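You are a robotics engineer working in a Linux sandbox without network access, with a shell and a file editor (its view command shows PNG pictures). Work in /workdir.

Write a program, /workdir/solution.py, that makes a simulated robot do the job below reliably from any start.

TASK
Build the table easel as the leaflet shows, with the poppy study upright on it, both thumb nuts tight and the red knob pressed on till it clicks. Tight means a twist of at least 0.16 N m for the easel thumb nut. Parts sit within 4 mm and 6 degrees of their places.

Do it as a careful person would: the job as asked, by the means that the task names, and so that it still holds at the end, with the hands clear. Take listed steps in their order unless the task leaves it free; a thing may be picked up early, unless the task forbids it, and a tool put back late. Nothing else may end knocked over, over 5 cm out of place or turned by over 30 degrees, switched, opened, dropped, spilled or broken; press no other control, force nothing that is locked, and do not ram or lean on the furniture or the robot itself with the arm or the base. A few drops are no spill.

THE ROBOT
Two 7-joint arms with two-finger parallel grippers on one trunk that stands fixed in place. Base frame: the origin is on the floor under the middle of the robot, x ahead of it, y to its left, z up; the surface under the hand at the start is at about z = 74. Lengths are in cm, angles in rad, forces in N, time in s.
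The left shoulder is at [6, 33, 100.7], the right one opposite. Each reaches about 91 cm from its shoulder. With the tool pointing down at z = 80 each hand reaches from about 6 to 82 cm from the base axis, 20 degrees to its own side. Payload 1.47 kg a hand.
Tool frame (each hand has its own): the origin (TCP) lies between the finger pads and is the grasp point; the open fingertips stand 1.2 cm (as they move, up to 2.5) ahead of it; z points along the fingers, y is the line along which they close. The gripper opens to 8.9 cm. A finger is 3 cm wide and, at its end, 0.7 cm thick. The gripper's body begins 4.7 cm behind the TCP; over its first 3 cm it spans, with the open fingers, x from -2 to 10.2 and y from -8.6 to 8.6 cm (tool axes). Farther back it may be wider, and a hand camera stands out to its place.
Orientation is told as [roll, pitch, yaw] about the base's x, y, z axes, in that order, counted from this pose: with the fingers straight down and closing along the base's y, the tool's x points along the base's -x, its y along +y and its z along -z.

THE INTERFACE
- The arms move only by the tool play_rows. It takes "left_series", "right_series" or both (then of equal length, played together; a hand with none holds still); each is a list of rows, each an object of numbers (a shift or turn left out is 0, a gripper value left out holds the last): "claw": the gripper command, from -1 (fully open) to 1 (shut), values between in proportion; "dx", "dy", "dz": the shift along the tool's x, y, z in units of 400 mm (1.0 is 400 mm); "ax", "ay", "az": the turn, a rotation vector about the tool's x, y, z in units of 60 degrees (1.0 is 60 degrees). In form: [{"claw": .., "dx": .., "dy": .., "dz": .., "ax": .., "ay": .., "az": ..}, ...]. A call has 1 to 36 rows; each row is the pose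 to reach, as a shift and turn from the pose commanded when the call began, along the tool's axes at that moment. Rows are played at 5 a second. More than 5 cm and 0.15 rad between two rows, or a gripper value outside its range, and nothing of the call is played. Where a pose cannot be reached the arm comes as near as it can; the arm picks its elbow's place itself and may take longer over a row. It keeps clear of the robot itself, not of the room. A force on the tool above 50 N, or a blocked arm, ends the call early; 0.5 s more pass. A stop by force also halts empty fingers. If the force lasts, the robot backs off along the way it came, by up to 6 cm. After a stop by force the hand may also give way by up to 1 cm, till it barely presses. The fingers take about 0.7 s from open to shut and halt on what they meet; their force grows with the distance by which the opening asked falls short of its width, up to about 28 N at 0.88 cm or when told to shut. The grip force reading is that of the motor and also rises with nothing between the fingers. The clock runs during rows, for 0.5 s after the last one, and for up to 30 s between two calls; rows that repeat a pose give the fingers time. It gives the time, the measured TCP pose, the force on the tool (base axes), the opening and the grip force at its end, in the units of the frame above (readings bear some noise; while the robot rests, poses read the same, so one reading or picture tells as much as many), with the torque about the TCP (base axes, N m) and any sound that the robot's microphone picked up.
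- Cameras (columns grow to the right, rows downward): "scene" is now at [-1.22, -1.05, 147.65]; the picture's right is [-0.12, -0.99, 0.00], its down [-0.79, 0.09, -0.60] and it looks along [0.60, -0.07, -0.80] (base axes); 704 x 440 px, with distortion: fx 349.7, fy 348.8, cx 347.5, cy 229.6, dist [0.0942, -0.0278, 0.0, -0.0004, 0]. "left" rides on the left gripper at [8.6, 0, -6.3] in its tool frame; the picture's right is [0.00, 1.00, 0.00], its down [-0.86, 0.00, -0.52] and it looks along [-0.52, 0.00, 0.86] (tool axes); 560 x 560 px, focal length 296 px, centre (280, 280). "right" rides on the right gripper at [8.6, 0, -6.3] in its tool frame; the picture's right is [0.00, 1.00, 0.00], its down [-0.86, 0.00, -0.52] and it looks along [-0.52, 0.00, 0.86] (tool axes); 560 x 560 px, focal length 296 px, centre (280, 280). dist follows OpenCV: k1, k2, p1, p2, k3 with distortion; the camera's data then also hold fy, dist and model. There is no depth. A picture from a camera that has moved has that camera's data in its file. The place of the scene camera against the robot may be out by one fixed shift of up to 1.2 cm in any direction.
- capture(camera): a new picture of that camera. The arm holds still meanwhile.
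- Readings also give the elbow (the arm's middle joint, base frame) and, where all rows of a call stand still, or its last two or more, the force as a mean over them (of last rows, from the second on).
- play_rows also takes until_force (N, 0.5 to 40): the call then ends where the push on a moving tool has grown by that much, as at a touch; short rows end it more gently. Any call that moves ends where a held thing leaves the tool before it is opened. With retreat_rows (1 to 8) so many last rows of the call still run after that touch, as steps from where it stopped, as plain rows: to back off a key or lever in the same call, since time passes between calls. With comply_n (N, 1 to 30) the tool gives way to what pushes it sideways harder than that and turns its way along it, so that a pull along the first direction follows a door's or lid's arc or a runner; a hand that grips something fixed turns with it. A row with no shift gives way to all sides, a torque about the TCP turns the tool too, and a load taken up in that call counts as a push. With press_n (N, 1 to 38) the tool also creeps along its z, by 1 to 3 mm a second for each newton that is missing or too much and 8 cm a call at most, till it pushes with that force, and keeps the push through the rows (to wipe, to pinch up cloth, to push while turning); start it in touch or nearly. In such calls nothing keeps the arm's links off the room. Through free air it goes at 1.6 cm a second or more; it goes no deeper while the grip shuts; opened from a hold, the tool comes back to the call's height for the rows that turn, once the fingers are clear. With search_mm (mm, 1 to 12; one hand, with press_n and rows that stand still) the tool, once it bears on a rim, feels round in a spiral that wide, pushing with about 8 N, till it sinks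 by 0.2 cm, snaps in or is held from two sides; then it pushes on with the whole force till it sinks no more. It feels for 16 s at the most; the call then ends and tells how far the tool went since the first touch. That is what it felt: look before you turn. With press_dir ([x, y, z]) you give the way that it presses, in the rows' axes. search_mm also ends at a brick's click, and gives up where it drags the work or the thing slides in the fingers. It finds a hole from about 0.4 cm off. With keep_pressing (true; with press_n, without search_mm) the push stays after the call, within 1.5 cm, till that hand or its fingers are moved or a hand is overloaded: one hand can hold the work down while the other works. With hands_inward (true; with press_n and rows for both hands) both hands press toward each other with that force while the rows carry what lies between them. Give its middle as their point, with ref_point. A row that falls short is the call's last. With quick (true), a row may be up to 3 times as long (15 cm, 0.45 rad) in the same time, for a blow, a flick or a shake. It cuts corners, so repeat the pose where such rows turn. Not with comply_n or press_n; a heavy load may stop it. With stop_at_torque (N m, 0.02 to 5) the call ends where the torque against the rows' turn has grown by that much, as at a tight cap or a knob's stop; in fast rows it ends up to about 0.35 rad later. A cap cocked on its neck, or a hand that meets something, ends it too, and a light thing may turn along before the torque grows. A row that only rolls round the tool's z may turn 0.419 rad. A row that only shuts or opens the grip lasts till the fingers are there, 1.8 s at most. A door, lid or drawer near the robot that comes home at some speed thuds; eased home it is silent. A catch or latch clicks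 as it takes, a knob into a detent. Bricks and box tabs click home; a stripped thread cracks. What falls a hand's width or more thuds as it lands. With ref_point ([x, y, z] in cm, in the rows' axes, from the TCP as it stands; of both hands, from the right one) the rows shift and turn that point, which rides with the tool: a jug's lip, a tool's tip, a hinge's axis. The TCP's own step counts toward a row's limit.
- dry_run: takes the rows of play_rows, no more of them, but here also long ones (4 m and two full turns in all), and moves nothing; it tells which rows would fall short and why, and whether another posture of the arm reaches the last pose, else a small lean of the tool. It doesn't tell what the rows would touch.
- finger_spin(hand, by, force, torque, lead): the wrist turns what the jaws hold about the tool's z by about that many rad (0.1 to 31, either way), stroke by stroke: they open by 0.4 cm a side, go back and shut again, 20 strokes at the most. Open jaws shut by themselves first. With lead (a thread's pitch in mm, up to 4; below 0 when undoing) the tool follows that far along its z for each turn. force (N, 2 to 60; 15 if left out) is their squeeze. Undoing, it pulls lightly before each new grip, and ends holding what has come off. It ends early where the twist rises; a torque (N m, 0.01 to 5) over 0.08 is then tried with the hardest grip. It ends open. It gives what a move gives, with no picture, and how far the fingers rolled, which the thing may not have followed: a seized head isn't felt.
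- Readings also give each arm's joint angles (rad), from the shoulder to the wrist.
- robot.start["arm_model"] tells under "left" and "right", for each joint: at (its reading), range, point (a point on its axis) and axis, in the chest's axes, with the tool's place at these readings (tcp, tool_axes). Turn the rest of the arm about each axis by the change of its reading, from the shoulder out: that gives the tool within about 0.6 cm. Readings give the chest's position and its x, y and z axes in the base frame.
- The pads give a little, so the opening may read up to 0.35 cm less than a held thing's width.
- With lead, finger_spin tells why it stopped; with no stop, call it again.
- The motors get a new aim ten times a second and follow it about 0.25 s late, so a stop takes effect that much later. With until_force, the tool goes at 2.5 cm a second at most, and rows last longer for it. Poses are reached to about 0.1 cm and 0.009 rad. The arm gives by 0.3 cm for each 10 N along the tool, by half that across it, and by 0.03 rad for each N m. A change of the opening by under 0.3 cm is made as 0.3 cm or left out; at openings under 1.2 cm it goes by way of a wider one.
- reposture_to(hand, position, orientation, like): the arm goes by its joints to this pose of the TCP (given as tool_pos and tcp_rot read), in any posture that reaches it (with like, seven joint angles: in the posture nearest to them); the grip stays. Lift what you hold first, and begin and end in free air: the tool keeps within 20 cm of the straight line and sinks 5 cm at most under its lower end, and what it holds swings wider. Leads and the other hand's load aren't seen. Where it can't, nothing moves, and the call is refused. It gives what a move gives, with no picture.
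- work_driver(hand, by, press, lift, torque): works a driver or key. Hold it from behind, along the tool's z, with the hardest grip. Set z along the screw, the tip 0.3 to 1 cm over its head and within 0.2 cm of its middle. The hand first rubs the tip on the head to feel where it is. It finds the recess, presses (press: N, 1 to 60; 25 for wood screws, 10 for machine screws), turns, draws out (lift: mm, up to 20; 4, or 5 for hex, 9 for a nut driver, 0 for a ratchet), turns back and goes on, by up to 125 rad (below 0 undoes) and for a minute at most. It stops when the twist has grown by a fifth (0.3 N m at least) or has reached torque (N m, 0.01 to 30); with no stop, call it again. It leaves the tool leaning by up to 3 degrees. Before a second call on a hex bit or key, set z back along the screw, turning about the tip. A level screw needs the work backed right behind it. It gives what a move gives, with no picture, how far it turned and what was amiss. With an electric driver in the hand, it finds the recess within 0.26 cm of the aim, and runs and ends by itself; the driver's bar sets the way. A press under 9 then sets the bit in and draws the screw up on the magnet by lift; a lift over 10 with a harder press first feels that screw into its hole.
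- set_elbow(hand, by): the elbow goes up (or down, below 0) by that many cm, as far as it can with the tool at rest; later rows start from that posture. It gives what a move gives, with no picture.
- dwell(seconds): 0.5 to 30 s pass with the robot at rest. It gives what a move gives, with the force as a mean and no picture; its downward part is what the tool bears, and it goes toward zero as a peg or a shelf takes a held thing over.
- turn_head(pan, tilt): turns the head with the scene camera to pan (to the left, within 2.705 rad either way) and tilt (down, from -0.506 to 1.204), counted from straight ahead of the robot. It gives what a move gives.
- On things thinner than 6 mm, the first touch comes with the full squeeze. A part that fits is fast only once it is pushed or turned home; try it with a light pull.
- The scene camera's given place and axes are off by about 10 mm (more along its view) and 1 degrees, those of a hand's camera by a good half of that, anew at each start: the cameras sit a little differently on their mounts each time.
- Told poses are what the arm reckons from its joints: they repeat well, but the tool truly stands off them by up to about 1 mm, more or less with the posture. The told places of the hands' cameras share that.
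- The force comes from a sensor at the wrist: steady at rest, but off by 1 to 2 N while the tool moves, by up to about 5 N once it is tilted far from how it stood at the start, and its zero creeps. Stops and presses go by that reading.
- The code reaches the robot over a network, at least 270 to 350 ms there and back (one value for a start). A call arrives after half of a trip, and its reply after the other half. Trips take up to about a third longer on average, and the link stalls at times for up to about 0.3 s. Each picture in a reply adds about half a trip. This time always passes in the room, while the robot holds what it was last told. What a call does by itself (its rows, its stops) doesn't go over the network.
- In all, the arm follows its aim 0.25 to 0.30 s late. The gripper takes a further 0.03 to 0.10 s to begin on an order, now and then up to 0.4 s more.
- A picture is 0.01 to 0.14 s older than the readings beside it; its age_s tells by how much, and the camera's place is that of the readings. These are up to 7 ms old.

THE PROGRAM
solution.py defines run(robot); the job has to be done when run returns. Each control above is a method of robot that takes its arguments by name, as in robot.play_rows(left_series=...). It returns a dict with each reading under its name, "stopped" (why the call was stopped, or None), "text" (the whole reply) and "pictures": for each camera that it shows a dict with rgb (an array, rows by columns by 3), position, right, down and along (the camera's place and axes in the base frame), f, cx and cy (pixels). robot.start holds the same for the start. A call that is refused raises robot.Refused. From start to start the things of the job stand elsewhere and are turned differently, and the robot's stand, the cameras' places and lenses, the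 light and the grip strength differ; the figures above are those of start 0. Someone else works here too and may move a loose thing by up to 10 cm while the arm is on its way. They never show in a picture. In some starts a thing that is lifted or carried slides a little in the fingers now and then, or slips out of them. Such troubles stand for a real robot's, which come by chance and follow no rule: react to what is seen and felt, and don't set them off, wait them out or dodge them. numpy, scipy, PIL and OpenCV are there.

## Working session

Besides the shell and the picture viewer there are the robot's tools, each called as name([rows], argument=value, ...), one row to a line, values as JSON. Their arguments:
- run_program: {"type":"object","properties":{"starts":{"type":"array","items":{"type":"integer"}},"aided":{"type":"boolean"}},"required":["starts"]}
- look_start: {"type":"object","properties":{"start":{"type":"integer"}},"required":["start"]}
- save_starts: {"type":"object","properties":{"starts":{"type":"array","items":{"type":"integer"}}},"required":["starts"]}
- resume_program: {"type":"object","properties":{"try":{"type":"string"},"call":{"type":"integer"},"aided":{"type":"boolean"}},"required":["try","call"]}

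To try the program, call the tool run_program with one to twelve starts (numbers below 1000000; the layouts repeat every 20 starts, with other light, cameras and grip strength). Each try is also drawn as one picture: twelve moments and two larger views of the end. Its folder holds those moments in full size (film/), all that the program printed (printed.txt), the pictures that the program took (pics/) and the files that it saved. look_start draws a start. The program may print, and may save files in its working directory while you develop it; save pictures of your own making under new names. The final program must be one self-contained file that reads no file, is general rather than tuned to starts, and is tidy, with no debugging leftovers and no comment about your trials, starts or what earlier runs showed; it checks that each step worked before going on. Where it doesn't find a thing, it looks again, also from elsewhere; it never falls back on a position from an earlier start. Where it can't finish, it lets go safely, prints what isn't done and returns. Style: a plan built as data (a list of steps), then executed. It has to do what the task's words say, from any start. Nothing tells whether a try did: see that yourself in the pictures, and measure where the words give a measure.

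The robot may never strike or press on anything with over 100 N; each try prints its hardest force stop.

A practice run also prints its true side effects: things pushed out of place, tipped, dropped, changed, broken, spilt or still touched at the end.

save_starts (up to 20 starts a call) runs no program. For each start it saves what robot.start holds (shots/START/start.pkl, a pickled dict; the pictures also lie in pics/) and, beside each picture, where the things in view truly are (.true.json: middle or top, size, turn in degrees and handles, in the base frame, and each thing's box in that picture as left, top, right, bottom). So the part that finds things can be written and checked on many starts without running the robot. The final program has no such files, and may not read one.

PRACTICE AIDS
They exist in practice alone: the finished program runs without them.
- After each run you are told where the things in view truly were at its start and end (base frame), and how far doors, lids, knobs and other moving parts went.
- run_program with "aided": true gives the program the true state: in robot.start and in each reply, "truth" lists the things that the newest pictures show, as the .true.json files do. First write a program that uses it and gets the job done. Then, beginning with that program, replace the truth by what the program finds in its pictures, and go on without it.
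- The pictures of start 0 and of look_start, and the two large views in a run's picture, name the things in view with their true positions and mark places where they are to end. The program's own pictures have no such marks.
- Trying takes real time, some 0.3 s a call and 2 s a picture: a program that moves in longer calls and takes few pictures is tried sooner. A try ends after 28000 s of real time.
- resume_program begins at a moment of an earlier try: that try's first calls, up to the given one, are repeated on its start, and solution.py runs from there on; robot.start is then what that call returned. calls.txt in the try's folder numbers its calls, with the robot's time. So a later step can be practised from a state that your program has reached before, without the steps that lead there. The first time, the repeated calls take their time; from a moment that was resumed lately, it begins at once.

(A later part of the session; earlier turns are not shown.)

```bash
cd /workdir; cat > e1.py <<'E'
from ed import *
sub('d_vision.py','''    """One picture, with the chain of poses that leads to its camera. The lens is a guess whose
    shift along x stands for the relative error of the told focal length."""''','''    """One picture, with the chain of poses that leads to its camera."""''')
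sub('d_vision.py','def __init__(self, picture, chain, lens, robot):','def __init__(self, picture, chain, robot):')
sub('d_vision.py','''        self.chain, self.lens, self.robot = chain, lens, robot
        self.told_f = float(picture["f"])''','''        self.chain, self.robot = chain, robot
        self.f = float(picture["f"])''')
sub('d_vision.py','''    @property
    def f(self):
        return self.told_f * (1 + self.lens.T[0, 3])

''','')
sub('d_vision.py','''        if self.view.lens in free:
            J[:, 6 * free.index(self.view.lens)] = self.view.told_f * (normals * flat).sum(1)
''','')
sub('e_arm.py','''        self.mount = Guess(cm=(0.45, 0.45, 0.9), rad=0.01)
        self.lens = Guess(cm=0.015)
''','')
sub('e_arm.py','''        self.read(robot.start)
        self.aim = self.tool
''','''        self.read(robot.start)
        self.aim = self.tool
        told = robot.start["pictures"][side]
        axes = Rotation.from_matrix(np.transpose([told[key] for key in ("right", "down", "along")]))
        self.mount = Guess(inv(self.tool) @ pose(told["position"], axes.as_matrix()),
                           cm=(0.45, 0.45, 0.9), rad=0.01)
''')
between('e_arm.py','        axes = np.column_stack([picture[key]',None,'''        self.chain = [self.tool, Guess(cm=0.08, rad=0.003)]
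        robot = hand_boxes(self.opening)[:-3].grown(0.1).at(self.tool)
        robot += other.linkage.links(other.joints[None])
        robot += hand_boxes(other.opening).grown(0.15).at(other.tool)
        return View(picture, self.chain + [self.mount], robot)


''')
sub('/workdir/rp.py',"a.mount.T=T\n","a.mount.T=T if abs(T[:3,3]).max()>5 else a.mount.nominal@T\n")
sub('/workdir/devrun.py','''model={k: _START[k] for k in ("arm_model", "chest position", "chest axes")},''','''model={**{k: _START[k] for k in ("arm_model", "chest position", "chest axes")}},''')
sub('/workdir/devrun.py','''robot.start = {**st["model"], **robot.start}; robot.n = st["call"]''','''robot.start = {**st["model"], **robot.start}; robot.n = st["call"]
        robot.start["pictures"] = {s: dict(position=[0, 0, 0], right=X, down=Y, along=Z) for s in ("left", "right")}''')
sub('/workdir/devrun.py','a.mount.T = T\n','a.mount.T = T if abs(T[:3, 3]).max() > 5 else CAMERA @ T\n')
E
python3 e1.py; ./lg.sh 016_start20 "STEP cross" 90
```

```text
 321 524.5 ==== STEP cross rail
 321 524.5 grasp rail right 0 0.180 [36.711 2.634 76.77 ]
 324 529.9 measured [[rail [186] 1.000]] #79
 324 529.9 off by [0.104 0.001]
 327 535.7 still there 240 0.983 #80
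 330 539.5 measured [[rail [204] 0.980]] #81
 330 539.5 bounds 1
 330 539.5 in hand [ 0.051 0.074 -0.032 0.001 0.001 -0. ]
 330 539.5 seating right 0.170
 333 547.1 viewpoints 79 31 [3.273 3.375 3.451]
 337 551.8 measured [[rail [215 196] 0.930] [mast [90 101] 0.870] [base [122 109] 0.950]] #82
 337 551.8 bounds 1
 337 551.8 in hand [ 0.041 0.104 0. -0.002 -0.001 -0.001]
 337 551.8 line up [[0.095 -2.911 1.591]] [-0. -0.001 -0.019]
 340 554.8 measured [[rail [204 215] 0.980] [mast [0 83] 0.930] [base [167 111] 0.970]] #83
 340 554.8 bounds 1
 340 554.8 in hand [ 0.014 0.099 0.021 0.006 -0.003 -0. ]
 340 554.8 line up [[0.026 0.109 -0.011]] [-0.01 -0.003 -0.004]
 343 557.0 measured [[rail [203 215] 0.980] [mast [0 83] 0.930] [base [169 112] 0.960]] #84
 343 557.0 bounds 1
 343 557.0 in hand [ 0.006 0.097 0.027 0.007 -0.003 0.001]
 343 557.0 line up [[0.059 0.209 0.043]] [-0.01 -0. -0.007]
 346 559.2 measured [[rail [200 210] 0.980] [mast [0 84] 0.930] [base [168 113] 0.960]] #85
 346 559.2 bounds 1
 346 559.2 in hand [ 0.015 0.096 0.023 0.004 -0.003 0.001]
 346 559.2 line up [[0.008 -0.040 0.153]] [ 0.003 0.002 -0.005]
 347 563.0 right play_rows TOUCH 9 [0. 0.2 0.3] opening 2.390
 347 563.0 pushed 0.470 of 1.200
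 348 580.5 felt [ 0.32 0.05 -0.08] [-0.5 0.2 7. ]
 352 583.2 measured [[rail [210 186] 0.930] [mast [80 101] 0.850] [base [136 115] 0.880]] #86
 352 583.2 bounds 1
 352 583.2 in hand [ 0.021 0.084 -0.007 -0.001 0.012 0.004]
 352 583.2 line up [[0.091 -3.246 1.307]] [ 0.013 0.02 -0.002]
 355 586.2 measured [[rail [204 213] 0.990] [mast [0 75] 0.950] [base [162 112] 0.950]] #87
 355 586.2 bounds 1
 355 586.2 in hand [0.002 0.099 0.001 0.005 0.012 0.001]
 355 586.2 line up [[0.018 0.096 0.062]] [-0.01 -0.001 -0.002]
 358 588.4 measured [[rail [205 213] 0.980] [mast [0 75] 0.900] [base [161 112] 0.950]] #88
 358 588.4 bounds 1
 358 588.4 in hand [0.004 0.098 0.004 0.005 0.012 0.001]
 358 588.4 line up [[0.044 0.119 0.148]] [-0.007 0. -0.01 ]
 361 590.6 measured [[rail [205 209] 0.980] [mast [0 74] 0.930] [base [159 113] 0.950]] #89
 361 590.6 bounds 1
 361 590.6 in hand [0.006 0.094 0.006 0.004 0.012 0.002]
 361 590.6 line up [[-0.014 0.084 0.002]] [ 0.001 -0.007 -0.009]
 362 594.5 right play_rows TOUCH 9 [-0.1 -0.2 0.7] opening 2.390
 362 594.5 pushed 0.420 of 1.050
 363 612.0 felt [ 0.14 0.15 -0.08] [0. 0.5 7.1]
 367 614.5 measured [[rail [217 189] 0.910] [mast [94 97] 0.790] [base [126 114] 0.930]] #90
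 367 614.5 bounds 1
 367 614.5 in hand [ 0.025 0.098 -0.04 -0.005 0.033 0.002]
 367 614.5 line up [[-0.033 -3.430 1.454]] [0.023 0.024 0.002]
 370 617.6 measured [[rail [202 212] 0.980] [mast [0 75] 0.930] [base [154 114] 0.950]] #91
 370 617.6 bounds 1
 370 617.6 in hand [-0.002 0.095 -0.02 -0. 0.032 0.002]
 370 617.6 line up [[0.047 0.078 0.030]] [-0.009 -0. -0.004]
 373 619.8 measured [[rail [203 212] 0.990] [mast [0 82] 0.960] [base [154 114] 0.960]] #92
 373 619.8 bounds 1
 373 619.8 in hand [-0.003 0.097 -0.017 0.001 0.032 0.002]
 373 619.8 line up [[0.055 0.270 0.080]] [-0.008 0.001 -0.009]
 376 622.0 measured [[rail [202 211] 0.980] [mast [0 74] 0.930] [base [154 113] 0.950]] #93
 376 622.0 bounds 1
 376 622.0 in hand [ 0.003 0.091 -0.018 -0. 0.032 0.002]
 376 622.0 line up [[-0.030 0.002 0.020]] [-0.001 0.003 -0.015]
 377 625.7 right play_rows TOUCH 9 [-0.1 0.6 0.9] opening 2.390
 377 625.7 pushed 0.410 of 1.070
 378 643.1 felt [ 0.21 0.06 -0.07] [0.3 0.5 6.9]
 382 646.0 measured [[rail [201 190] 0.920] [mast [94 111] 0.870] [base [117 115] 0.910]] #94
 382 646.0 bounds 1
 382 646.0 in hand [ 0.002 0.091 -0.036 -0.005 0.045 0.003]
 382 646.0 line up [[0.158 -3.470 1.449]] [0.019 0.015 0.026]
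 385 649.0 measured [[rail [201 212] 0.980] [mast [0 75] 0.940] [base [152 115] 0.960]] #95
 385 649.0 bounds 1
 385 649.0 in hand [-0.011 0.094 -0.034 0. 0.046 0.002]
 385 649.0 line up [[0.022 0.101 -0.064]] [-0.004 -0.007 -0.004]
 388 651.2 measured [[rail [199 212] 0.990] [mast [0 79] 0.920] [base [152 114] 0.960]] #96
 388 651.2 bounds 1
 388 651.2 in hand [-0.008 0.095 -0.033 0.001 0.046 0.002]
 388 651.2 line up [[0.038 0.180 0.014]] [-0.002 -0.006 -0.009]
 391 653.4 measured [[rail [201 212] 0.980] [mast [0 88] 0.950] [base [151 114] 0.950]] #97
 391 653.4 bounds 1
 391 653.4 in hand [-0.017 0.092 -0.028 0.001 0.046 0.002]
 391 653.4 line up [[0.089 0.241 0.057]] [-0.008 -0.005 0.018]
 394 655.6 measured [[rail [201 211] 0.980] [mast [0 83] 0.920] [base [156 115] 0.970]] #98
 394 655.6 bounds 1
 394 655.6 in hand [ 0.012 0.093 -0.047 -0.001 0.045 0.002]
 394 655.6 line up [[-0.004 0.016 0.206]] [ 0.002 -0.004 -0.005]
 395 659.4 right play_rows TOUCH 9 [0. 0.4 0.4] opening 2.390
 395 659.4 pushed 0.530 of 1.260
 396 676.9 felt [ 0.07 0.17 -0.05] [0. 0.5 7.1]
```

```bash
cd /workdir; python3 sh.py 016_start20 82 85 -s 3
```

```text
(no output)
```

View /workdir/v/s.png

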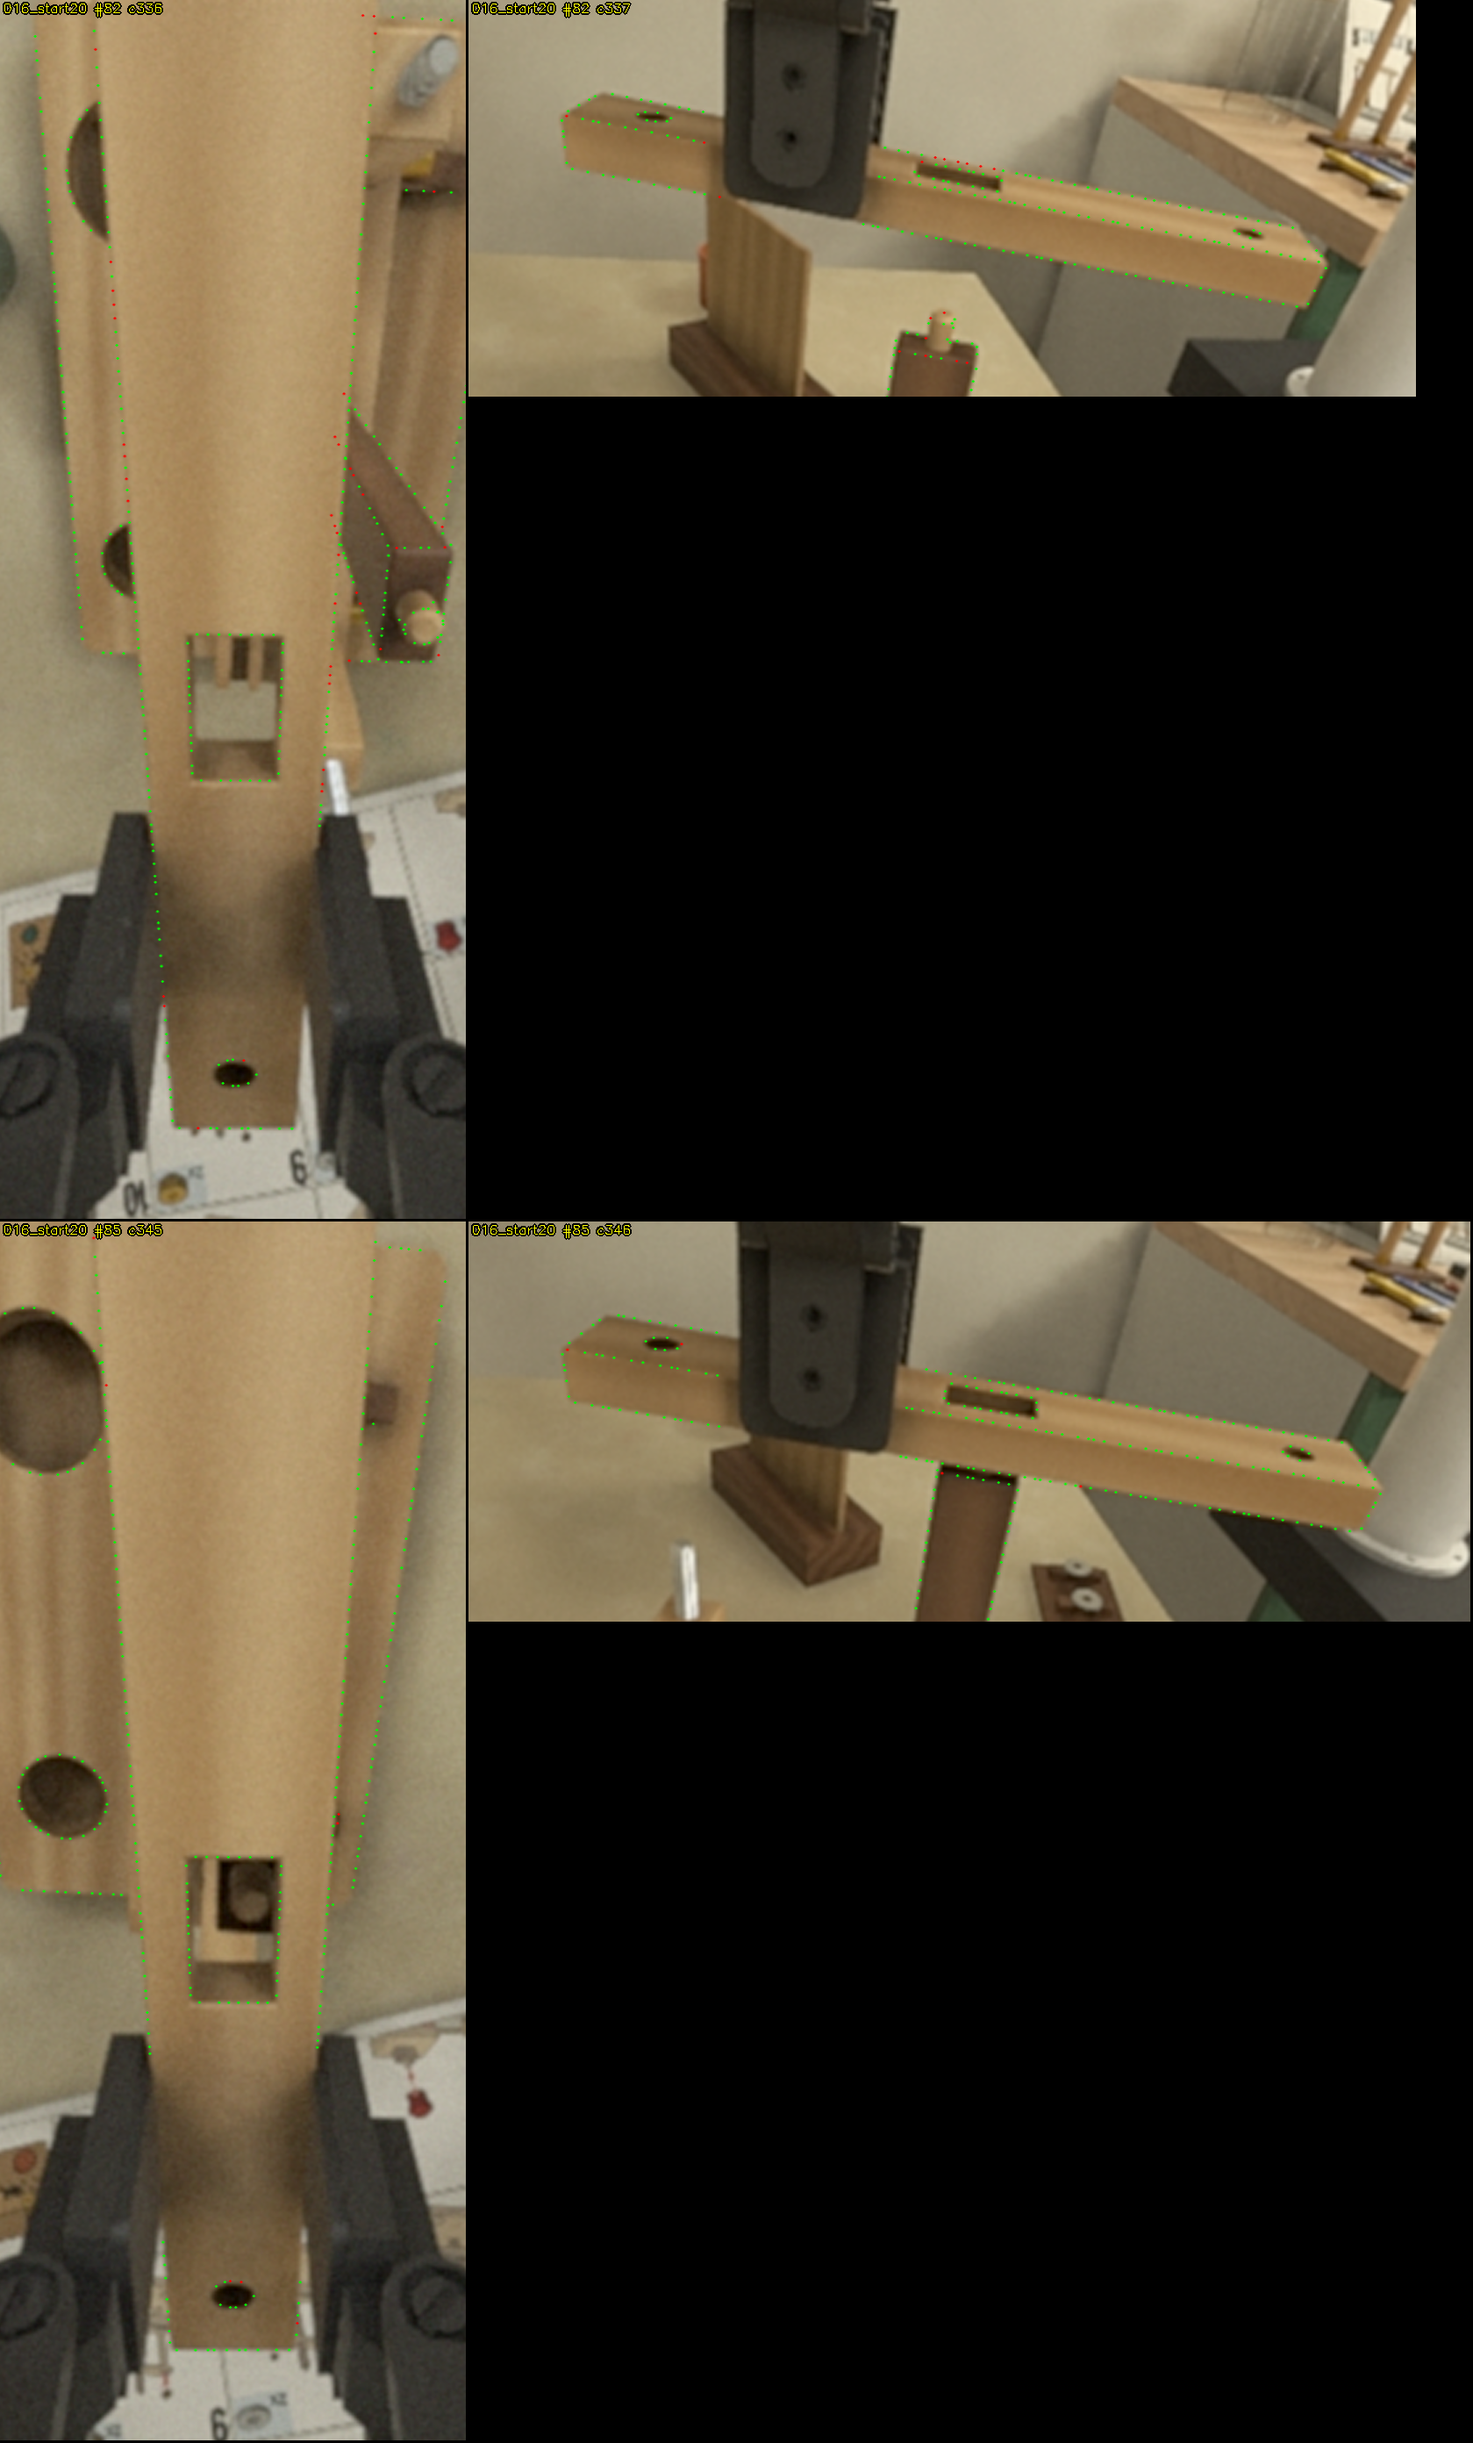

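```bash
cd /workdir; python3 st.py 016 cross 600; ./lg.sh 016_start20 "^ 396" 200 | grep -v "bounds 1\|in hand" | head -70
```

```text
20 cross r G:rair0 L4 p0.47/1.20 F[ 0.32 0.05 -0.08] L4 p0.42/1.05 F[ 0.14 0.15 -0.08] L4 p0.41/1.07 F[ 0.21 0.06 -0.07] L5 p0.53/1.26 F[ 0.07 0.17 -0.05] !!the rail does not go in L8 p0.52/1.11 F[ 0.27 0.11 -0.06] L3 p0.42/1.07 F[-0.13 0.15 -3.94] L6 p0.26/1.08 F[ 0.45 -0.14 -2.02] p0.03/1.00 left0.57 !!the rail is stuck on its way b3 L5 p0.34/0.99 F[-0.04 0.11 -4.02] b3 L5 p1.09/1.12 p0.17/1.33 p-0.00/2.06 left1.66 !!the rail is stuck on its way !!there is no free place for the
25 cross r G:rair3 L2 p0.96/0.93 L2 p1.03/1.03 p1.28/1.30 p0.60/0.92 left-0.08 S-0.00 0.07 -0.09 -0.00 0.00 -0.00
28 cross r G:rail0 L8 p0.50/1.05 F[ 0.26 -0.09 -0.06] b3 b3 b3 !!the rail cannot be lined up !!there is no free place for the !!there is no free place for the !!there is no free place for the
39 cross r G:rair3 L6 p0.32/1.06 F[ 0.11 0.26 -0.16] L2 p0.84/0.89 L6 p0.42/1.16 F[ 0.23 0.2 -2.7 ] p-0.00/0.24 left-0.17 S0.03 -0.01 -0.09 0.00 -0.01 0.01
 396 676.9 felt [ 0.07 0.17 -0.05] [0. 0.5 7.1]
 397 678.0 TROUBLE the rail does not go in
 399 680.8 seating right 0.020
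 400 682.2 viewpoints 78 31 [2.568 3.303 3.361]
 403 684.2 measured [[rail [199 189] 0.940] [mast [94 97] 0.840] [base [113 114] 0.930]] #99
 403 684.2 line up [[0.051 -3.508 1.559]] [0.022 0.016 0. ]
 406 687.2 measured [[rail [200 214] 0.990] [mast [0 75] 0.940] [base [150 115] 0.940]] #100
 406 687.2 line up [[-0.007 0.095 0.011]] [-0.005 -0.002 -0.001]
 409 689.4 measured [[rail [200 212] 0.990] [mast [0 75] 0.930] [base [152 115] 0.960]] #101
 409 689.4 line up [[0.018 0.114 0.002]] [ 0.001 0. -0.007]
 412 691.7 measured [[rail [199 212] 0.990] [mast [0 74] 0.940] [base [149 114] 0.950]] #102
 412 691.7 line up [[0.052 0.091 -0.020]] [-0.003 0. -0.007]
 415 693.9 measured [[rail [200 210] 0.980] [mast [0 95] 0.950] [base [147 112] 0.950]] #103
 415 693.9 line up [[0.041 0.149 -0.021]] [-0.01 0. 0.047]
 418 696.2 measured [[rail [199 209] 0.990] [mast [0 74] 0.940] [base [153 114] 0.950]] #104
 418 696.2 line up [[0.011 0.144 -0.032]] [-0.007 0.001 -0.005]
 421 698.4 measured [[rail [199 208] 0.990] [mast [0 75] 0.920] [base [158 112] 0.950]] #105
 421 698.4 line up [[0.055 0.159 -0.005]] [-0.003 0.003 -0.01 ]
 424 700.7 measured [[rail [200 207] 0.990] [mast [0 81] 0.950] [base [156 114] 0.940]] #106
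 424 700.7 line up [[-0.031 0.164 0.059]] [-0.011 0.004 -0.007]
 425 704.6 right play_rows TOUCH 9 [0. 0.1 0.9] opening 2.390
 425 704.6 pushed 0.520 of 1.110
 426 722.0 felt [ 0.27 0.11 -0.06] [-0.1 0.3 7.8]
 430 724.6 measured [[rail [213 185] 0.930] [mast [103 97] 0.820] [base [103 114] 0.920]] #107
 430 724.6 line up [[0.024 -3.986 1.428]] [0.035 0.015 0.001]
 433 727.9 measured [[rail [200 215] 0.990] [mast [0 74] 0.950] [base [150 112] 0.950]] #108
 433 727.9 line up [[-0.028 0.116 0.047]] [ 0.002 0.001 -0.003]
 436 730.1 measured [[rail [199 212] 0.980] [mast [0 74] 0.950] [base [148 113] 0.960]] #109
 436 730.1 line up [[0.010 0.015 0.018]] [-0.001 0. -0.013]
 437 734.0 right play_rows TOUCH 9 [-0.2 0. 0.4] opening 2.390
 437 734.0 pushed 0.420 of 1.070
 438 740.1 right play_rows stopped in row 1 (right hand): it sank and bears again, or is held from two sides; the commanded pose is now the measured one force [0. 0.5 0.6
 438 740.1 felt [-0.13 0.15 -3.94] [0. 0.5 0.6]
 438 740.1 viewpoints 176 31 [2.39 2.712 2.805]
 440 740.1 measured [[rail [180 178] 0.960] [upright [0 65] 0.910] [upright [0 82] 0.830] [base [168 116] 0.940]] #110
 440 740.1 line up [[-0.123 0.292 -0.316] [-0.109 -0.354 -0.333]] [ 0.001 -0.001 0.043]
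 443 742.8 measured [[rail [175 168] 0.990] [upright [0 61] 0.930] [upright [0 82] 0.830] [base [165 115] 0.970]] #111
 443 742.8 line up [[0.119 0.163 -0.046] [0.119 0.070 -0.031]] [-0.001 0.001 0.006]
 446 745.0 measured [[rail [173 168] 0.960] [upright [0 63] 0.950] [upright [0 81] 0.860] [base [169 115] 0.960]] #112
 446 745.0 line up [[0.083 -0.016 0.037] [0.083 0.028 0.054]] [-0.003 0.001 -0.003]
 449 747.2 measured [[rail [182 167] 0.930] [upright [0 63] 0.940] [upright [0 79] 0.910] [base [166 113] 0.960]] #113
 449 747.2 line up [[0.010 -0.005 0.094] [0.010 0.093 0.112]] [-0.001 0.001 -0.006]
 452 749.5 measured [[rail [183 168] 0.950] [upright [0 62] 0.940] [upright [0 81] 0.910] [base [173 115] 0.960]] #114
 452 749.5 line up [[0.029 0.081 0.074] [0.029 0.110 0.079]] [-0.001 0. -0.002]
 455 751.7 measured [[rail [179 166] 0.950] [upright [0 63] 0.940] [upright [0 81] 0.900] [base [171 116] 0.960]] #115
 455 751.7 line up [[0.064 0.068 0.029] [0.064 0.109 0.025]] [-0. -0. -0.003]
 456 754.9 right play_rows TOUCH 6 [-0.1 0.3 -0.3] opening 2.390
 456 754.9 pushed 0.260 of 1.080
 457 760.8 right play_rows stopped in row 1 (right hand): it sank and bears again, or is held from two sides; the commanded pose is now the measured one force [-0.4 0.1 1
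 457 760.8 felt [ 0.45 -0.14 -2.02] [-0.4 0.1 1. ]
 458 762.8 right play_rows TOUCH 6 [-0.4 0.5 0.1] opening 2.390
 458 762.8 pushed 0.030 of 1.000
 458 762.8 left 0.567
 458 762.8 TROUBLE the rail is stuck on its way
 460 766.4 seating right 0.100
 461 767.6 viewpoints 79 31 [2.634 3.362 3.466]
 464 769.5 measured [[rail [204 188] 0.450] [mast [78 98] 0.870] [base [110 117] 0.860]] #116
 464 769.5 measured [[rail [197 189] 0.910] [mast [78 98] 0.890] [base [110 117] 0.840]] #117
 464 769.5 bounds 3
 464 769.5 line up [[0.078 -3.190 2.328]] [0.019 0.098 0.006]
 467 772.6 measured [[rail [191 207] 0.980] [mast [0 73] 0.910] [base [119 114] 0.920]] #118
 467 772.6 line up [[-0.038 0.087 0.017]] [-0.01 -0. 0.002]
 470 774.8 measured [[rail [189 208] 0.980] [mast [0 75] 0.930] [base [119 113] 0.910]] #119
 470 774.8 line up [[-0.006 0.120 0.001]] [-0.007 0.003 -0.002]
 473 777.1 measured [[rail [191 207] 0.980] [mast [0 74] 0.920] [base [123 114] 0.910]] #120
 473 777.1 line up [[-0.041 0.108 0.019]] [-0.002 0.004 -0.007]
 476 779.4 measured [[rail [190 207] 0.980] [mast [0 74] 0.950] [base [119 115] 0.910]] #121
 476 779.4 line up [[-0.002 0.097 -0.058]] [-0.005 -0.004 -0.005]
 477 782.9 right play_rows TOUCH 8 [0.5 0.1 0.8] opening 2.390
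 477 782.9 pushed 0.340 of 0.990
```

```bash
cd /workdir; cat > x1.py <<'E'
from rp import *
import glob
rows=[]
for d in sorted(glob.glob('runs/016_*')):
    o=log(d); aim={}; last={}
    for n,name,k,r,*_ in o:
        if not isinstance(r,dict) or 'left_tool_pos' not in r: continue
        tool={s:pose(r[s+'_tool_pos'],Rotation.from_euler('xyz',r[s+'_tcp_rot']).as_matrix()@DOWN) for s in('left','right')}
        if name=='reposture_to':
            s=k['hand']; aim[s]=pose(k['position'],Rotation.from_euler('xyz',k['orientation']).as_matrix()@DOWN) if not r['stopped'] else None
        elif name=='play_rows':
            s='left' if 'left_series' in k else 'right'; R=k[s+'_series'][-1]
            if aim.get(s) is not None and not r['stopped'] and 'press_n' not in k:
                new=aim[s]@from_twist(np.array([R[c] for c in('dx','dy','dz','ax','ay','az')])*np.repeat([40,PI/3],3))
                rows.append(np.r_[s=='right',new[:3,3]-aim[s][:3,3],last[s][:3,3]-aim[s][:3,3],tool[s][:3,3]-new[:3,3],len(k[s+'_series']),gap(new,tool[s])[1]])
                aim[s]=new
            else: aim[s]=None
        elif name=='finger_spin': aim[k['hand']]=None
        last=tool
R=np.array(rows); m=np.linalg.norm(R[:,1:4],axis=1)
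for lo,hi in((0,1e-6),(1e-6,.08),(.08,.15),(.15,.3),(.3,1),(1,4),(4,20)):
    s=(m>=lo)&(m<hi); e=R[s,7:10]; u=unit(R[s,1:4]); got=R[s,1:4]+e-R[s,4:7]
    print(lo,hi,s.sum(),'err rms',np.sqrt((e**2).mean(0)).round(3),'mean',e.mean(0).round(3),'along',(e*u).sum(1).mean().round(3),'corr prev',np.round((e*R[s,4:7]).sum()/(R[s,4:7]**2).sum(),2),'shift err',np.sqrt(((got-R[s,1:4])**2).mean(0)).round(3),'rot',R[s,11].mean().round(4))
E
python3 x1.py
```

```text
0 1e-06 222 err rms [0.204 0.094 0.197] mean [-0.014  0.004  0.027] along 0.0 corr prev 0.99 shift err [0.027 0.028 0.038] rot 0.0134
1e-06 0.08 41 err rms [0.039 0.034 0.045] mean [ 0.013 -0.013  0.011] along -0.016 corr prev 0.44 shift err [0.032 0.045 0.048] rot 0.0049
0.08 0.15 57 err rms [0.037 0.037 0.04 ] mean [0.003 0.001 0.001] along -0.002 corr prev -0.03 shift err [0.044 0.052 0.057] rot 0.0045
0.15 0.3 33 err rms [0.032 0.039 0.036] mean [0.003 0.007 0.009] along 0.0 corr prev 0.22 shift err [0.04  0.046 0.045] rot 0.0043
0.3 1 57 err rms [0.709 0.248 0.27 ] mean [-0.192  0.045  0.015] along -0.166 corr prev 1.2 shift err [0.187 0.095 0.201] rot 0.1145
1 4 351 err rms [0.164 0.079 0.144] mean [-0.008  0.002  0.016] along -0.014 corr prev 0.89 shift err [0.048 0.051 0.103] rot 0.0101
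4 20 379 err rms [0.879 0.327 0.436] mean [-0.052  0.017  0.031] along -0.047 corr prev 3.92 shift err [0.725 0.261 0.31 ] rot 0.0096
```

```bash
cd /workdir; cat > x1.py <<'E'
import re,glob,numpy as np
for d in sorted(glob.glob('runs/016_*')):
    cur=None; out=[]; prev=None; touched=False
    for l in open(d+'/dbg.txt'):
        w=l.split()
        if len(w)<3 or not w[0].isdigit(): continue
        t=' '.join(w[2:])
        if t.startswith('grasp'): cur=w[3]; prev=None; touched=False
        elif t.startswith('pushed'): touched=True
        elif t.startswith('in hand') and not touched:
            v=np.array([float(x) for x in re.findall(r'-?\d+\.\d*(?:e-?\d+)?',t)])
            if prev is not None:
                dv=v-prev
                if np.linalg.norm(dv[:3])>0.13 or np.linalg.norm(dv[3:])>0.035 or cur=='ledge' and np.linalg.norm(dv[3:])>0.008: out.append(f'{cur}@{w[0]} '+' '.join(f'{x:.2f}' for x in dv))
            prev=v
    print(d[-2:],' | '.join(out)[:420])
E
python3 x1.py; for r in 31 32; do grep -n -B4 -A1 "left the tool" runs/016_start$r/dbg.txt | cut -c1-260 | head -8; done
```

```text
20 ledge@29 0.01 0.01 -0.10 0.02 -0.00 0.00 | brace@140 0.10 0.01 -0.09 0.01 0.01 -0.00 | mast@298 -0.17 0.01 -0.01 0.00 -0.01 -0.00
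21 brace@146 0.14 -0.03 -0.12 -0.01 0.01 0.00 | brace@149 -0.10 0.01 0.10 0.00 -0.01 -0.00 | brace@190 0.14 -0.04 -0.12 -0.01 0.01 0.01 | brace@193 -0.11 0.00 0.13 0.02 0.00 0.00
25 upright@110 0.17 0.00 -0.02 -0.00 0.01 0.00 | upright@113 -0.19 -0.00 0.04 0.00 -0.00 0.00 | brace@141 0.11 -0.02 -0.10 -0.00 0.01 0.00 | brace@186 0.10 0.01 -0.10 0.01 0.01 -0.00 | ledge@287 -0.00 0.02 -0.02 0.01 -0.01 0.00 | nut@477 0.31 -0.01 -0.01 0.00 0.06 0.00 | nut@480 -0.28 0.01 0.30 0.00 -0.01 -0.00 | study@501 0.20 0.05 -0.08 0.00 0.02 -0.01 | study@504 -0.13 -0.02 -0.20 -0.01 -0.00 0.01 | study@507 -0.08 -
28 ledge@257 0.01 0.05 -0.12 -0.00 0.00 -0.00
30 ledge@270 0.02 0.01 -0.08 0.01 -0.00 0.00
31 
32 
33 
35 
37 brace@97 0.12 0.01 -0.11 0.01 0.01 0.00 | pin@203 0.15 0.02 0.09 0.00 -0.03 0.00 | ledge@278 -0.06 -0.00 0.18 0.02 0.15 0.00 | ledge@281 0.28 -0.03 -0.05 -0.03 -0.18 -0.00 | ledge@284 0.08 0.13 -0.12 0.00 -0.02 -0.02 | ledge@287 0.00 -0.09 0.01 0.01 0.01 0.01 | ledge@290 -0.06 -0.08 0.05 0.00 -0.01 0.01 | ledge@324 -0.01 0.00 0.36 0.02 0.00 0.00 | ledge@327 -0.14 0.01 0.64 -0.07 -0.33 -0.02 | ledge@330 0.08 -0.00 -0.
38 brace@166 0.11 -0.04 -0.09 -0.02 0.01 0.00 | brace@169 0.18 0.05 0.29 0.03 0.00 -0.01
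39 brace@118 0.11 -0.02 -0.12 -0.01 0.02 0.00 | brace@154 0.17 0.01 -0.15 0.00 0.02 -0.00 | ledge@250 0.00 -0.02 -0.04 -0.01 0.00 0.00 | ledge@253 0.00 -0.00 -0.05 -0.01 0.00 0.00 | mast@286 -0.18 0.01 -0.00 -0.01 -0.01 0.00
464- 256  392.9 bounds 1
465- 256  392.9 in hand [-0.108 -0.008  0.124  0.017  0.005 -0.001]
466- 256  392.9 seating left 0.380
467- 257  396.0    left reposture_to None force [-0.3 -0.4 -1.1] opening 1.810
468: 258  398.4    left reposture_to stopped (left hand): the held thing left the tool; the commanded pose is now the measured one force [-0.5  0.6  0.1] opening 0.000
469- 258  398.4 TROUBLE the ledge slipped out of the fingers
89-  24   60.3    left play_rows None force [ 0.3 -0.1 -1. ] opening 1.810
90-  25   60.3 measured [[ledge [498] 0.810]] #3
91-  25   60.3 bounds 1
92-  25   60.3 in hand [ 0.138 -0.087 -0.055 -0.025  0.009  0.004]
93:  26   63.1    left reposture_to stopped (left hand): the held thing left the tool; the commanded pose is now the measured one force [1.1 2.6 0.1] opening 0.000
94-  26   63.1 TROUBLE the ledge slipped out of the fingers
```

```bash
cd /workdir; cat > x1.py <<'E'
from rp import *
for run,state,n in (('016_start31','left_pin',258),('016_start32','stock',26)):
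    r=Replay(run); b=r.state(state)
    for k in (n-2,n-1,n):
        e=r.L[k]; print(k,e[1],{a:np.round(v,2).tolist() if not isinstance(v,str) else v for a,v in e[2].items() if 'series' not in a})
    r.at(n-1); a=b.arms[0]; q0=a.joints.copy(); print('from',a.tool[:3,3],q0)
    r.at(n); print('stop',a.tool[:3,3],a.joints, a.tool[:3,2].round(2)); q1=np.array(r.L[n][2]['like']); print('share',((a.joints-q0)/(q1-q0)).round(2), 'dq',(q1-q0).round(2))
    print(r.L[n][3]['text'][:300].replace('\n',' | '))
    print(a.linkage.forward(np.linspace(q0,q1,7))[0][:,:3,3].round(1).tolist())
    print([ (t.kind.name,t.T[:3,3].round(1).tolist()) for t in b.scene.things if t.kind.name in('upright','ledge','base')])
E
python3 x1.py; grep -A12 "TROUBLE the ledge slipped" runs/016_start32/dbg.txt | cut -c1-150 | head -5
```

```text
256 capture {'camera': 'left'}
257 reposture_to {'hand': 'left', 'position': [57.13, -5.26, 119.48], 'orientation': [-0.03, 0.43, 2.38], 'like': [0.64, 0.29, -0.01, 1.17, 0.03, 1.24, -0.12]}
258 reposture_to {'hand': 'left', 'position': [58.33, -3.44, 101.03], 'orientation': [0.02, -0.01, -3.11], 'like': [0.61, 0.61, -0.02, 1.07, 0.04, 1.45, 0.62]}
from [ 57.08  -5.33 119.46] [ 0.593  0.29   0.054  1.173  0.007  1.246 -0.108]
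stop [ 58.34  -3.42 101.09] [ 0.623  0.609 -0.038  1.072  0.044  1.452  0.609] [-0.   -0.02 -1.  ]
share [1.38 1.   1.19 1.01 1.28 1.   0.99] dq [ 0.02  0.32 -0.08 -0.1   0.03  0.21  0.73]
time_s: 398.4 | left_tool_pos: [58.34, -3.42, 101.09] | left_tcp_rot: [0.023, -0.005, -3.119] | left_contact_force: [-0.5, 0.6, 0.1] | left_torque: [-0.1, -0.06, -0.01] | left_opening: 0.0 | left_gripper_force: 22.7 | left_joint angles: [0.623, 0.609, -0.038, 1.072, 0.044, 1.452, 0.609] | left_elbow: [23.19, 20.89,
[[57.1, -5.2, 119.5], [57.7, -5.1, 116.3], [58.1, -4.9, 113.2], [58.4, -4.7, 110.1], [58.5, -4.3, 107.0], [58.5, -3.9, 104.0], [58.3, -3.4, 101.0]]
[('base', [56.2, -3.0, 74.0]), ('ledge', [63.6, 30.0, 74.0]), ('upright', [48.7, -1.2, 74.8]), ('upright', [63.6, -0.8, 74.9])]
24 play_rows {}
25 capture {'camera': 'left'}
26 reposture_to {'hand': 'left', 'position': [54.89, 30.4, 86.07], 'orientation': [-0.03, -0.01, -2.62], 'like': [0.03, 0.22, 0.03, 2.09, -0.03, 0.86, 0.6]}
from [34.58  1.16 86.07] [ 0.857  0.016 -0.019  2.354  0.01   0.77   2.1  ]
stop [50.3  18.05 86.18] [ 0.346  0.145 -0.014  2.183 -0.01   0.833  1.145] [-0.02  0.01 -1.  ]
share [0.62 0.64 0.11 0.65 0.53 0.69 0.64] dq [-0.82  0.2   0.05 -0.26 -0.04  0.09 -1.5 ]
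time_s: 63.1 | left_tool_pos: [50.3, 18.05, 86.18] | left_tcp_rot: [-0.021, 0.0, -2.335] | left_contact_force: [1.1, 2.6, 0.1] | left_torque: [-0.2, 0.11, 0.02] | left_opening: 0.0 | left_gripper_force: 22.8 | left_joint angles: [0.346, 0.145, -0.014, 2.183, -0.01, 0.833, 1.145] | left_elbow: [14.91, 29.88, 128.91]
[[34.5, 1.1, 86.1], [39.3, 4.5, 86.2], [43.6, 8.5, 86.2], [47.4, 13.2, 86.2], [50.6, 18.4, 86.2], [53.2, 24.2, 86.1], [54.9, 30.4, 86.1]]
[('base', [49.6, -8.6, 74.0]), ('ledge', [33.6, 3.5, 74.0]), ('upright', [22.7, 29.9, 74.8]), ('upright', [27.2, 22.8, 74.8])]
  26   63.1 TROUBLE the ledge slipped out of the fingers
  27   64.6    left play_rows None force [ 0.1  0.  -0.1] opening 0.000
  28   66.2    left play_rows None force [0.2 0.1 0.2] opening 8.870
  30   66.2       ledge [45.6 18. ] 60 0.478 0.461 0.500
  30   66.2       ledge [45.6 18. ] -120 0.478 0.392 0.500
```

```bash
cd /workdir; python3 st.py 016 pin 260 | cut -c1-230
```

```text
20 right p G:pinr0 L2 p0.71/1.10 p0.46/0.49 p2.79/2.72 S0.03 0.11 0.02 -0.00 -0.00 0.00
20 left pi G:pinl0 L3 p0.60/1.03 p0.05/0.53 F[1.27 3.2 0. ] p-0.01/-0.27 S-0.02 0.10 0.03 0.01 -0.00 -0.02
21 right p G:pinl1 !!there is no clear way for the  G:pinl1 !!there is no clear way for the  G:pinl1 !!there is no clear way for the  G:pinl1 !!there is no clear way for the 
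25 right p G:pinl0 !!there is no clear way for the  !!there is no clear way for the  L5 p1.10/1.06 p2.74/2.76 S0.00 0.02 0.06 0.00 0.00 -0.01
25 left pi G:pinl0 MISS G:pinl1 L2 p0.66/1.05 p-0.01/0.50 F[ 0.16 0.66 -0.05] p2.50/2.53 S-0.01 0.01 -0.01 0.01 -0.00 -0.00
28 right p G:pinl0 L3 p1.10/1.07 p2.81/2.77 S0.00 0.00 0.02 0.00 0.00 -0.01
28 left pi G:pinl0 L3 p0.64/1.01 p0.48/0.46 p2.70/2.68 S0.01 0.04 0.04 0.01 -0.00 -0.01
30 right p G:pinr0 L2 p1.10/1.03 p2.69/2.73 S0.00 -0.05 0.01 0.00 -0.00 -0.00
30 left pi G:pinl0 L2 p0.91/1.07 p0.24/0.26 p2.75/2.72 S0.01 -0.09 0.02 -0.00 -0.00 0.00
31 right p G:pinl1 L3 p0.96/1.05 p1.04/2.88 !!the pin is stuck on its way L4 p0.86/0.89 p2.76/2.83 S-0.13 -0.01 -0.14 0.01 0.00 -0.01
31 left pi G:pinl1 L3 p1.06/1.08 p2.91/2.82 S0.03 0.04 0.06 -0.01 0.00 0.00
35 right p G:pinl0 L2 p0.73/1.01 p0.33/0.38 p2.72/2.75 S0.05 -0.01 -0.05 -0.00 -0.00 -0.01
35 left pi G:pinl1 L3 p0.67/1.05 p0.44/0.49 p2.81/2.74 S0.01 0.13 0.02 -0.00 -0.00 -0.00
37 right p G:pinl0 L2 p0.63/0.98 p0.00/0.45 F[ 0.07 0.09 -0.09] p3.01/3.04 S0.03 -0.09 -0.01 -0.00 0.00 -0.01
37 left pi G:pinl0 b3 L2 p0.69/1.07 p0.09/0.49 F[ 0.22 0.67 -0.06] p1.17/2.39 !!the pin is stuck on its way b3 !!the pin cannot be lined up b3 b8 L11 p1.07/1.06 p2.80/2.79 S-0.09 0.00 0.38 -0.01 0.00 -0.00
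38 right p !!no hand reaches the place !!no hand reaches the place !!no hand reaches the place !!no hand reaches the place
39 right p G:pinr0 L3 p0.57/1.01 p0.09/0.54 F[-0.54 2.08 -0.03] p1.03/1.00 S0.03 0.09 -0.03 -0.01 -0.00 -0.00
39 left pi G:pinl1 L2 p0.96/1.04 p2.90/2.88 S0.02 -0.01 0.02 0.00 -0.00 0.00
```

```bash
cd /workdir; grep "stand\|missing" runs/016_start33/dbg.txt | cut -c1-100 | head -14; python3 - <<'E'
from rp import *
r=Replay('016_start33'); c=r.captures(); print(c)
ims=[cv2.imread(r.L[n][3]['file']) for n in c[3:6]]
tile(ims,'v/s.png',1700,[str(n) for n in c[3:6]])
E
```

```text
  17   38.6       stand [ 35.1 -20.4] 62 0.543 0.348 0.100
  17   38.6       stand [ 35.1 -20.4] -118 0.543 0.329 0.500
  17   38.6       stand [ 62.1 -33.3] 69 0.539 0.387 0.500
  17   38.6       stand [ 62.1 -33.3] -111 0.539 0.399 0.542
  17   38.6 missing [stand study]
  29   79.3       stand [ 62.1 -33.3] 69 0.543 0.417 0.500
  29   79.3       stand [ 62.1 -33.3] -111 0.543 0.445 0.778
  29   79.3 missing [stand study]
  42  110.4       stand [ 62.1 -33.3] 69 0.546 0.368 0.500
  42  110.4       stand [ 62.1 -33.3] -111 0.546 0.373 0.396
  42  110.4 missing [stand study]
<run_path>.Trouble: not found: stand, study
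[2, 4, 6, 8, 10, 12, 14, 17, 19, 21, 23, 25, 27, 29, 31, 33, 35, 37, 40, 42]
```

View /workdir/v/s.png

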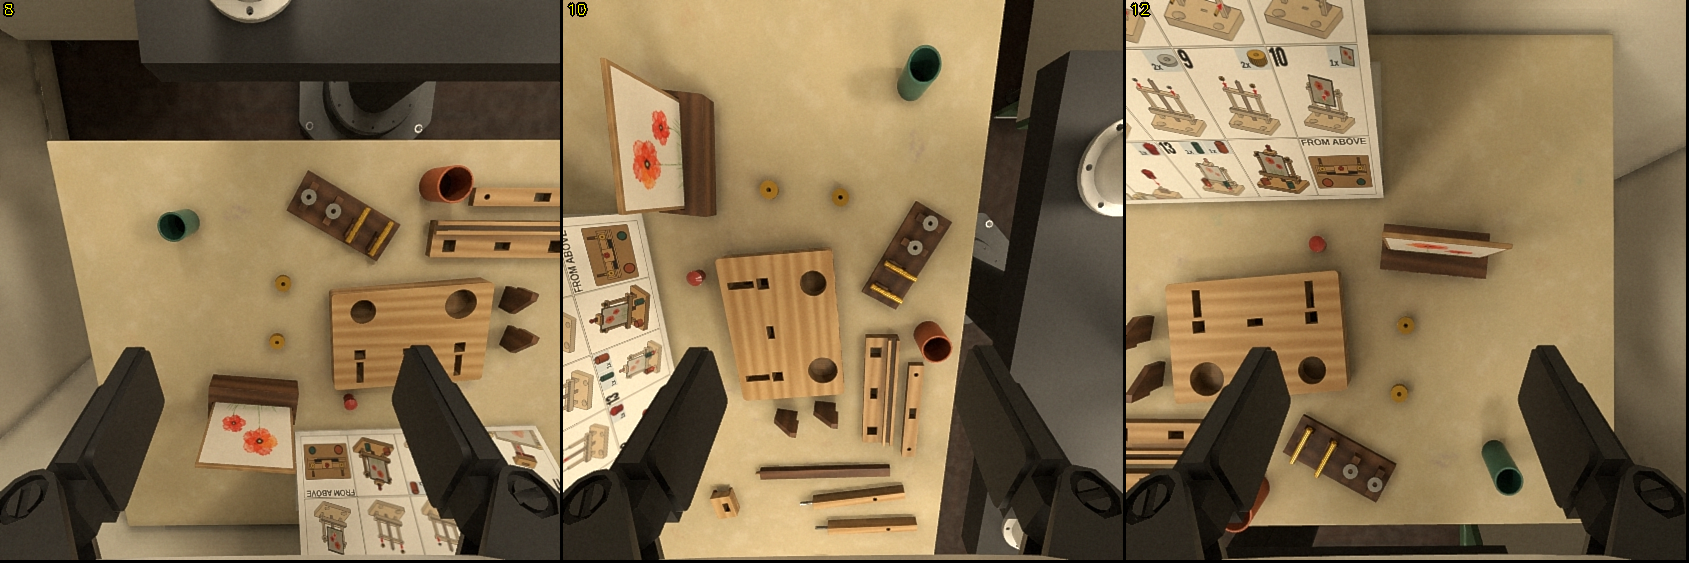

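```bash
cd /workdir; python3 - <<'E'
from rp import *
r=Replay('016_start32'); c=r.captures(26); print(c[:8])
ims=[cv2.imread(r.L[n][3]['file']) for n in (c[0],c[2],c[3])]
tile(ims,'v/s.png',1700,[str(n) for n in c[3:6]])
E
./lg.sh 016_start25 "STEP poppy" 60 | grep -v "bounds 1" | cut -c1-130
```

```text
[29, 30, 32, 34, 36, 38, 40, 42]
 489 1119.9 ==== STEP poppy study
 489 1119.9 grasp study right 9 0.080 [ 46.185 -36.447 89.203]
 491 1122.8 measured [[study [101] 0.990]] #126
 491 1122.8 off by [0.115 0.001]
 494 1128.0 still there 150 0.967 #127
 497 1131.3 measured [[study [109] 0.770]] #128
 497 1131.3 in hand [-0.004 -0.011 0.062 0. -0.011 -0.001]
 497 1131.3 seating right 0.480
 498 1135.2 viewpoints 123 31 [1.681 1.758 1.765]
 501 1138.0 measured [[study [113 97] 0.780] [ledge [215 380] 0.960] [base [130 211] 0.940]] #129
 501 1138.0 in hand [ 0.196 0.04 -0.015 0. 0.011 -0.006]
 501 1138.0 line up [[-0.085 -2.020 2.434]] [-0.048 0.018 0.002]
 504 1141.0 measured [[study [116 129] 0.870] [ledge [176 328] 0.920] [base [174 192] 0.960]] #130
 504 1141.0 in hand [ 0.067 0.019 -0.212 -0.005 0.01 -0.001]
 504 1141.0 line up [[0.122 0.098 0.229]] [ 0.009 0.001 -0.003]
 507 1144.0 measured [[study [114 117] 0.930] [ledge [174 332] 0.890] [base [189 193] 0.970]] #131
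 507 1144.0 in hand [-0.011 0.011 -0.319 -0.009 0.007 -0. ]
 507 1144.0 line up [[0.133 0.051 0.172]] [ 0.002 -0.003 -0.001]
 510 1146.1 measured [[study [114 127] 0.840] [ledge [175 326] 0.910] [base [197 192] 0.930]] #132
 510 1146.1 in hand [-0.083 -0.007 -0.201 0.015 0.008 -0.001]
 510 1146.1 line up [[0.099 -0.296 -0.170]] [-0.019 -0.002 0. ]
 513 1148.3 measured [[study [112 91] 0.740] [ledge [175 316] 0.880] [base [151 193] 0.950]] #133
 513 1148.3 in hand [-0.131 -0.029 -0.136 0.029 0.005 0.002]
 513 1148.3 line up [[0.133 -0.220 -0.085]] [-0.009 -0.003 -0.007]
 516 1150.5 measured [[study [108 96] 0.780] [ledge [172 332] 0.900] [base [189 187] 0.950]] #134
 516 1150.5 in hand [-0.202 -0.043 -0.144 0.03 0.003 0.004]
 516 1150.5 line up [[0.167 -0.034 -0.010]] [-0.001 -0.004 -0.001]
 519 1152.7 measured [[study [108 96] 0.790] [ledge [174 340] 0.910] [base [151 185] 0.960]] #135
 519 1152.7 in hand [-0.248 -0.044 -0.123 0.031 0. 0.004]
 519 1152.7 line up [[0.168 -0.046 0.046]] [-0.003 -0.004 -0.002]
 522 1154.8 measured [[study [115 64] 0.810] [ledge [172 329] 0.910] [base [151 185] 0.960]] #136
 522 1154.8 in hand [-0.12 -0.037 -0.099 0.035 0.001 0.003]
 522 1154.8 line up [[-0.095 -0.088 -0.033]] [-0.006 -0.005 0.001]
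 523 1159.3 right play_rows TOUCH 11 [ 0.3 -0.6 -0.2] opening 0.480
 523 1159.3 pushed 0.800 of 1.020
 524 1161.0 pushed 0.070 of 0.320
 525 1163.2 right play_rows TOUCH 7 [ 0.3 -0.5 0.1] opening 0.480
 525 1163.2 pushed 0.010 of 0.730
 525 1163.2 left 0.319
 530 1167.7 measured [[study [120 100] 0.660] [base [180 184] 0.820]] #137
 530 1167.7 seated poppy study [ 0.141 -0.119 -0.176 0.064 -0.001 -0.008]
 530 1167.7 STATE poppy study
 530 1167.7 ==== STEP top clamp
 530 1167.7 grasp clamp left 3 0.420 [59.533 31.026 77.027]
 532 1171.2 measured [[clamp [121] 1.000]] #138
 532 1171.2 off by [0.038 0.004]
 535 1176.5 still there 184 0.815 #139
 538 1180.7 measured [[clamp [154] 1.000]] #140
 538 1180.7 in hand [-0.124 0.005 0.008 -0. 0.009 -0.002]
 538 1180.7 seating left 0.890
```

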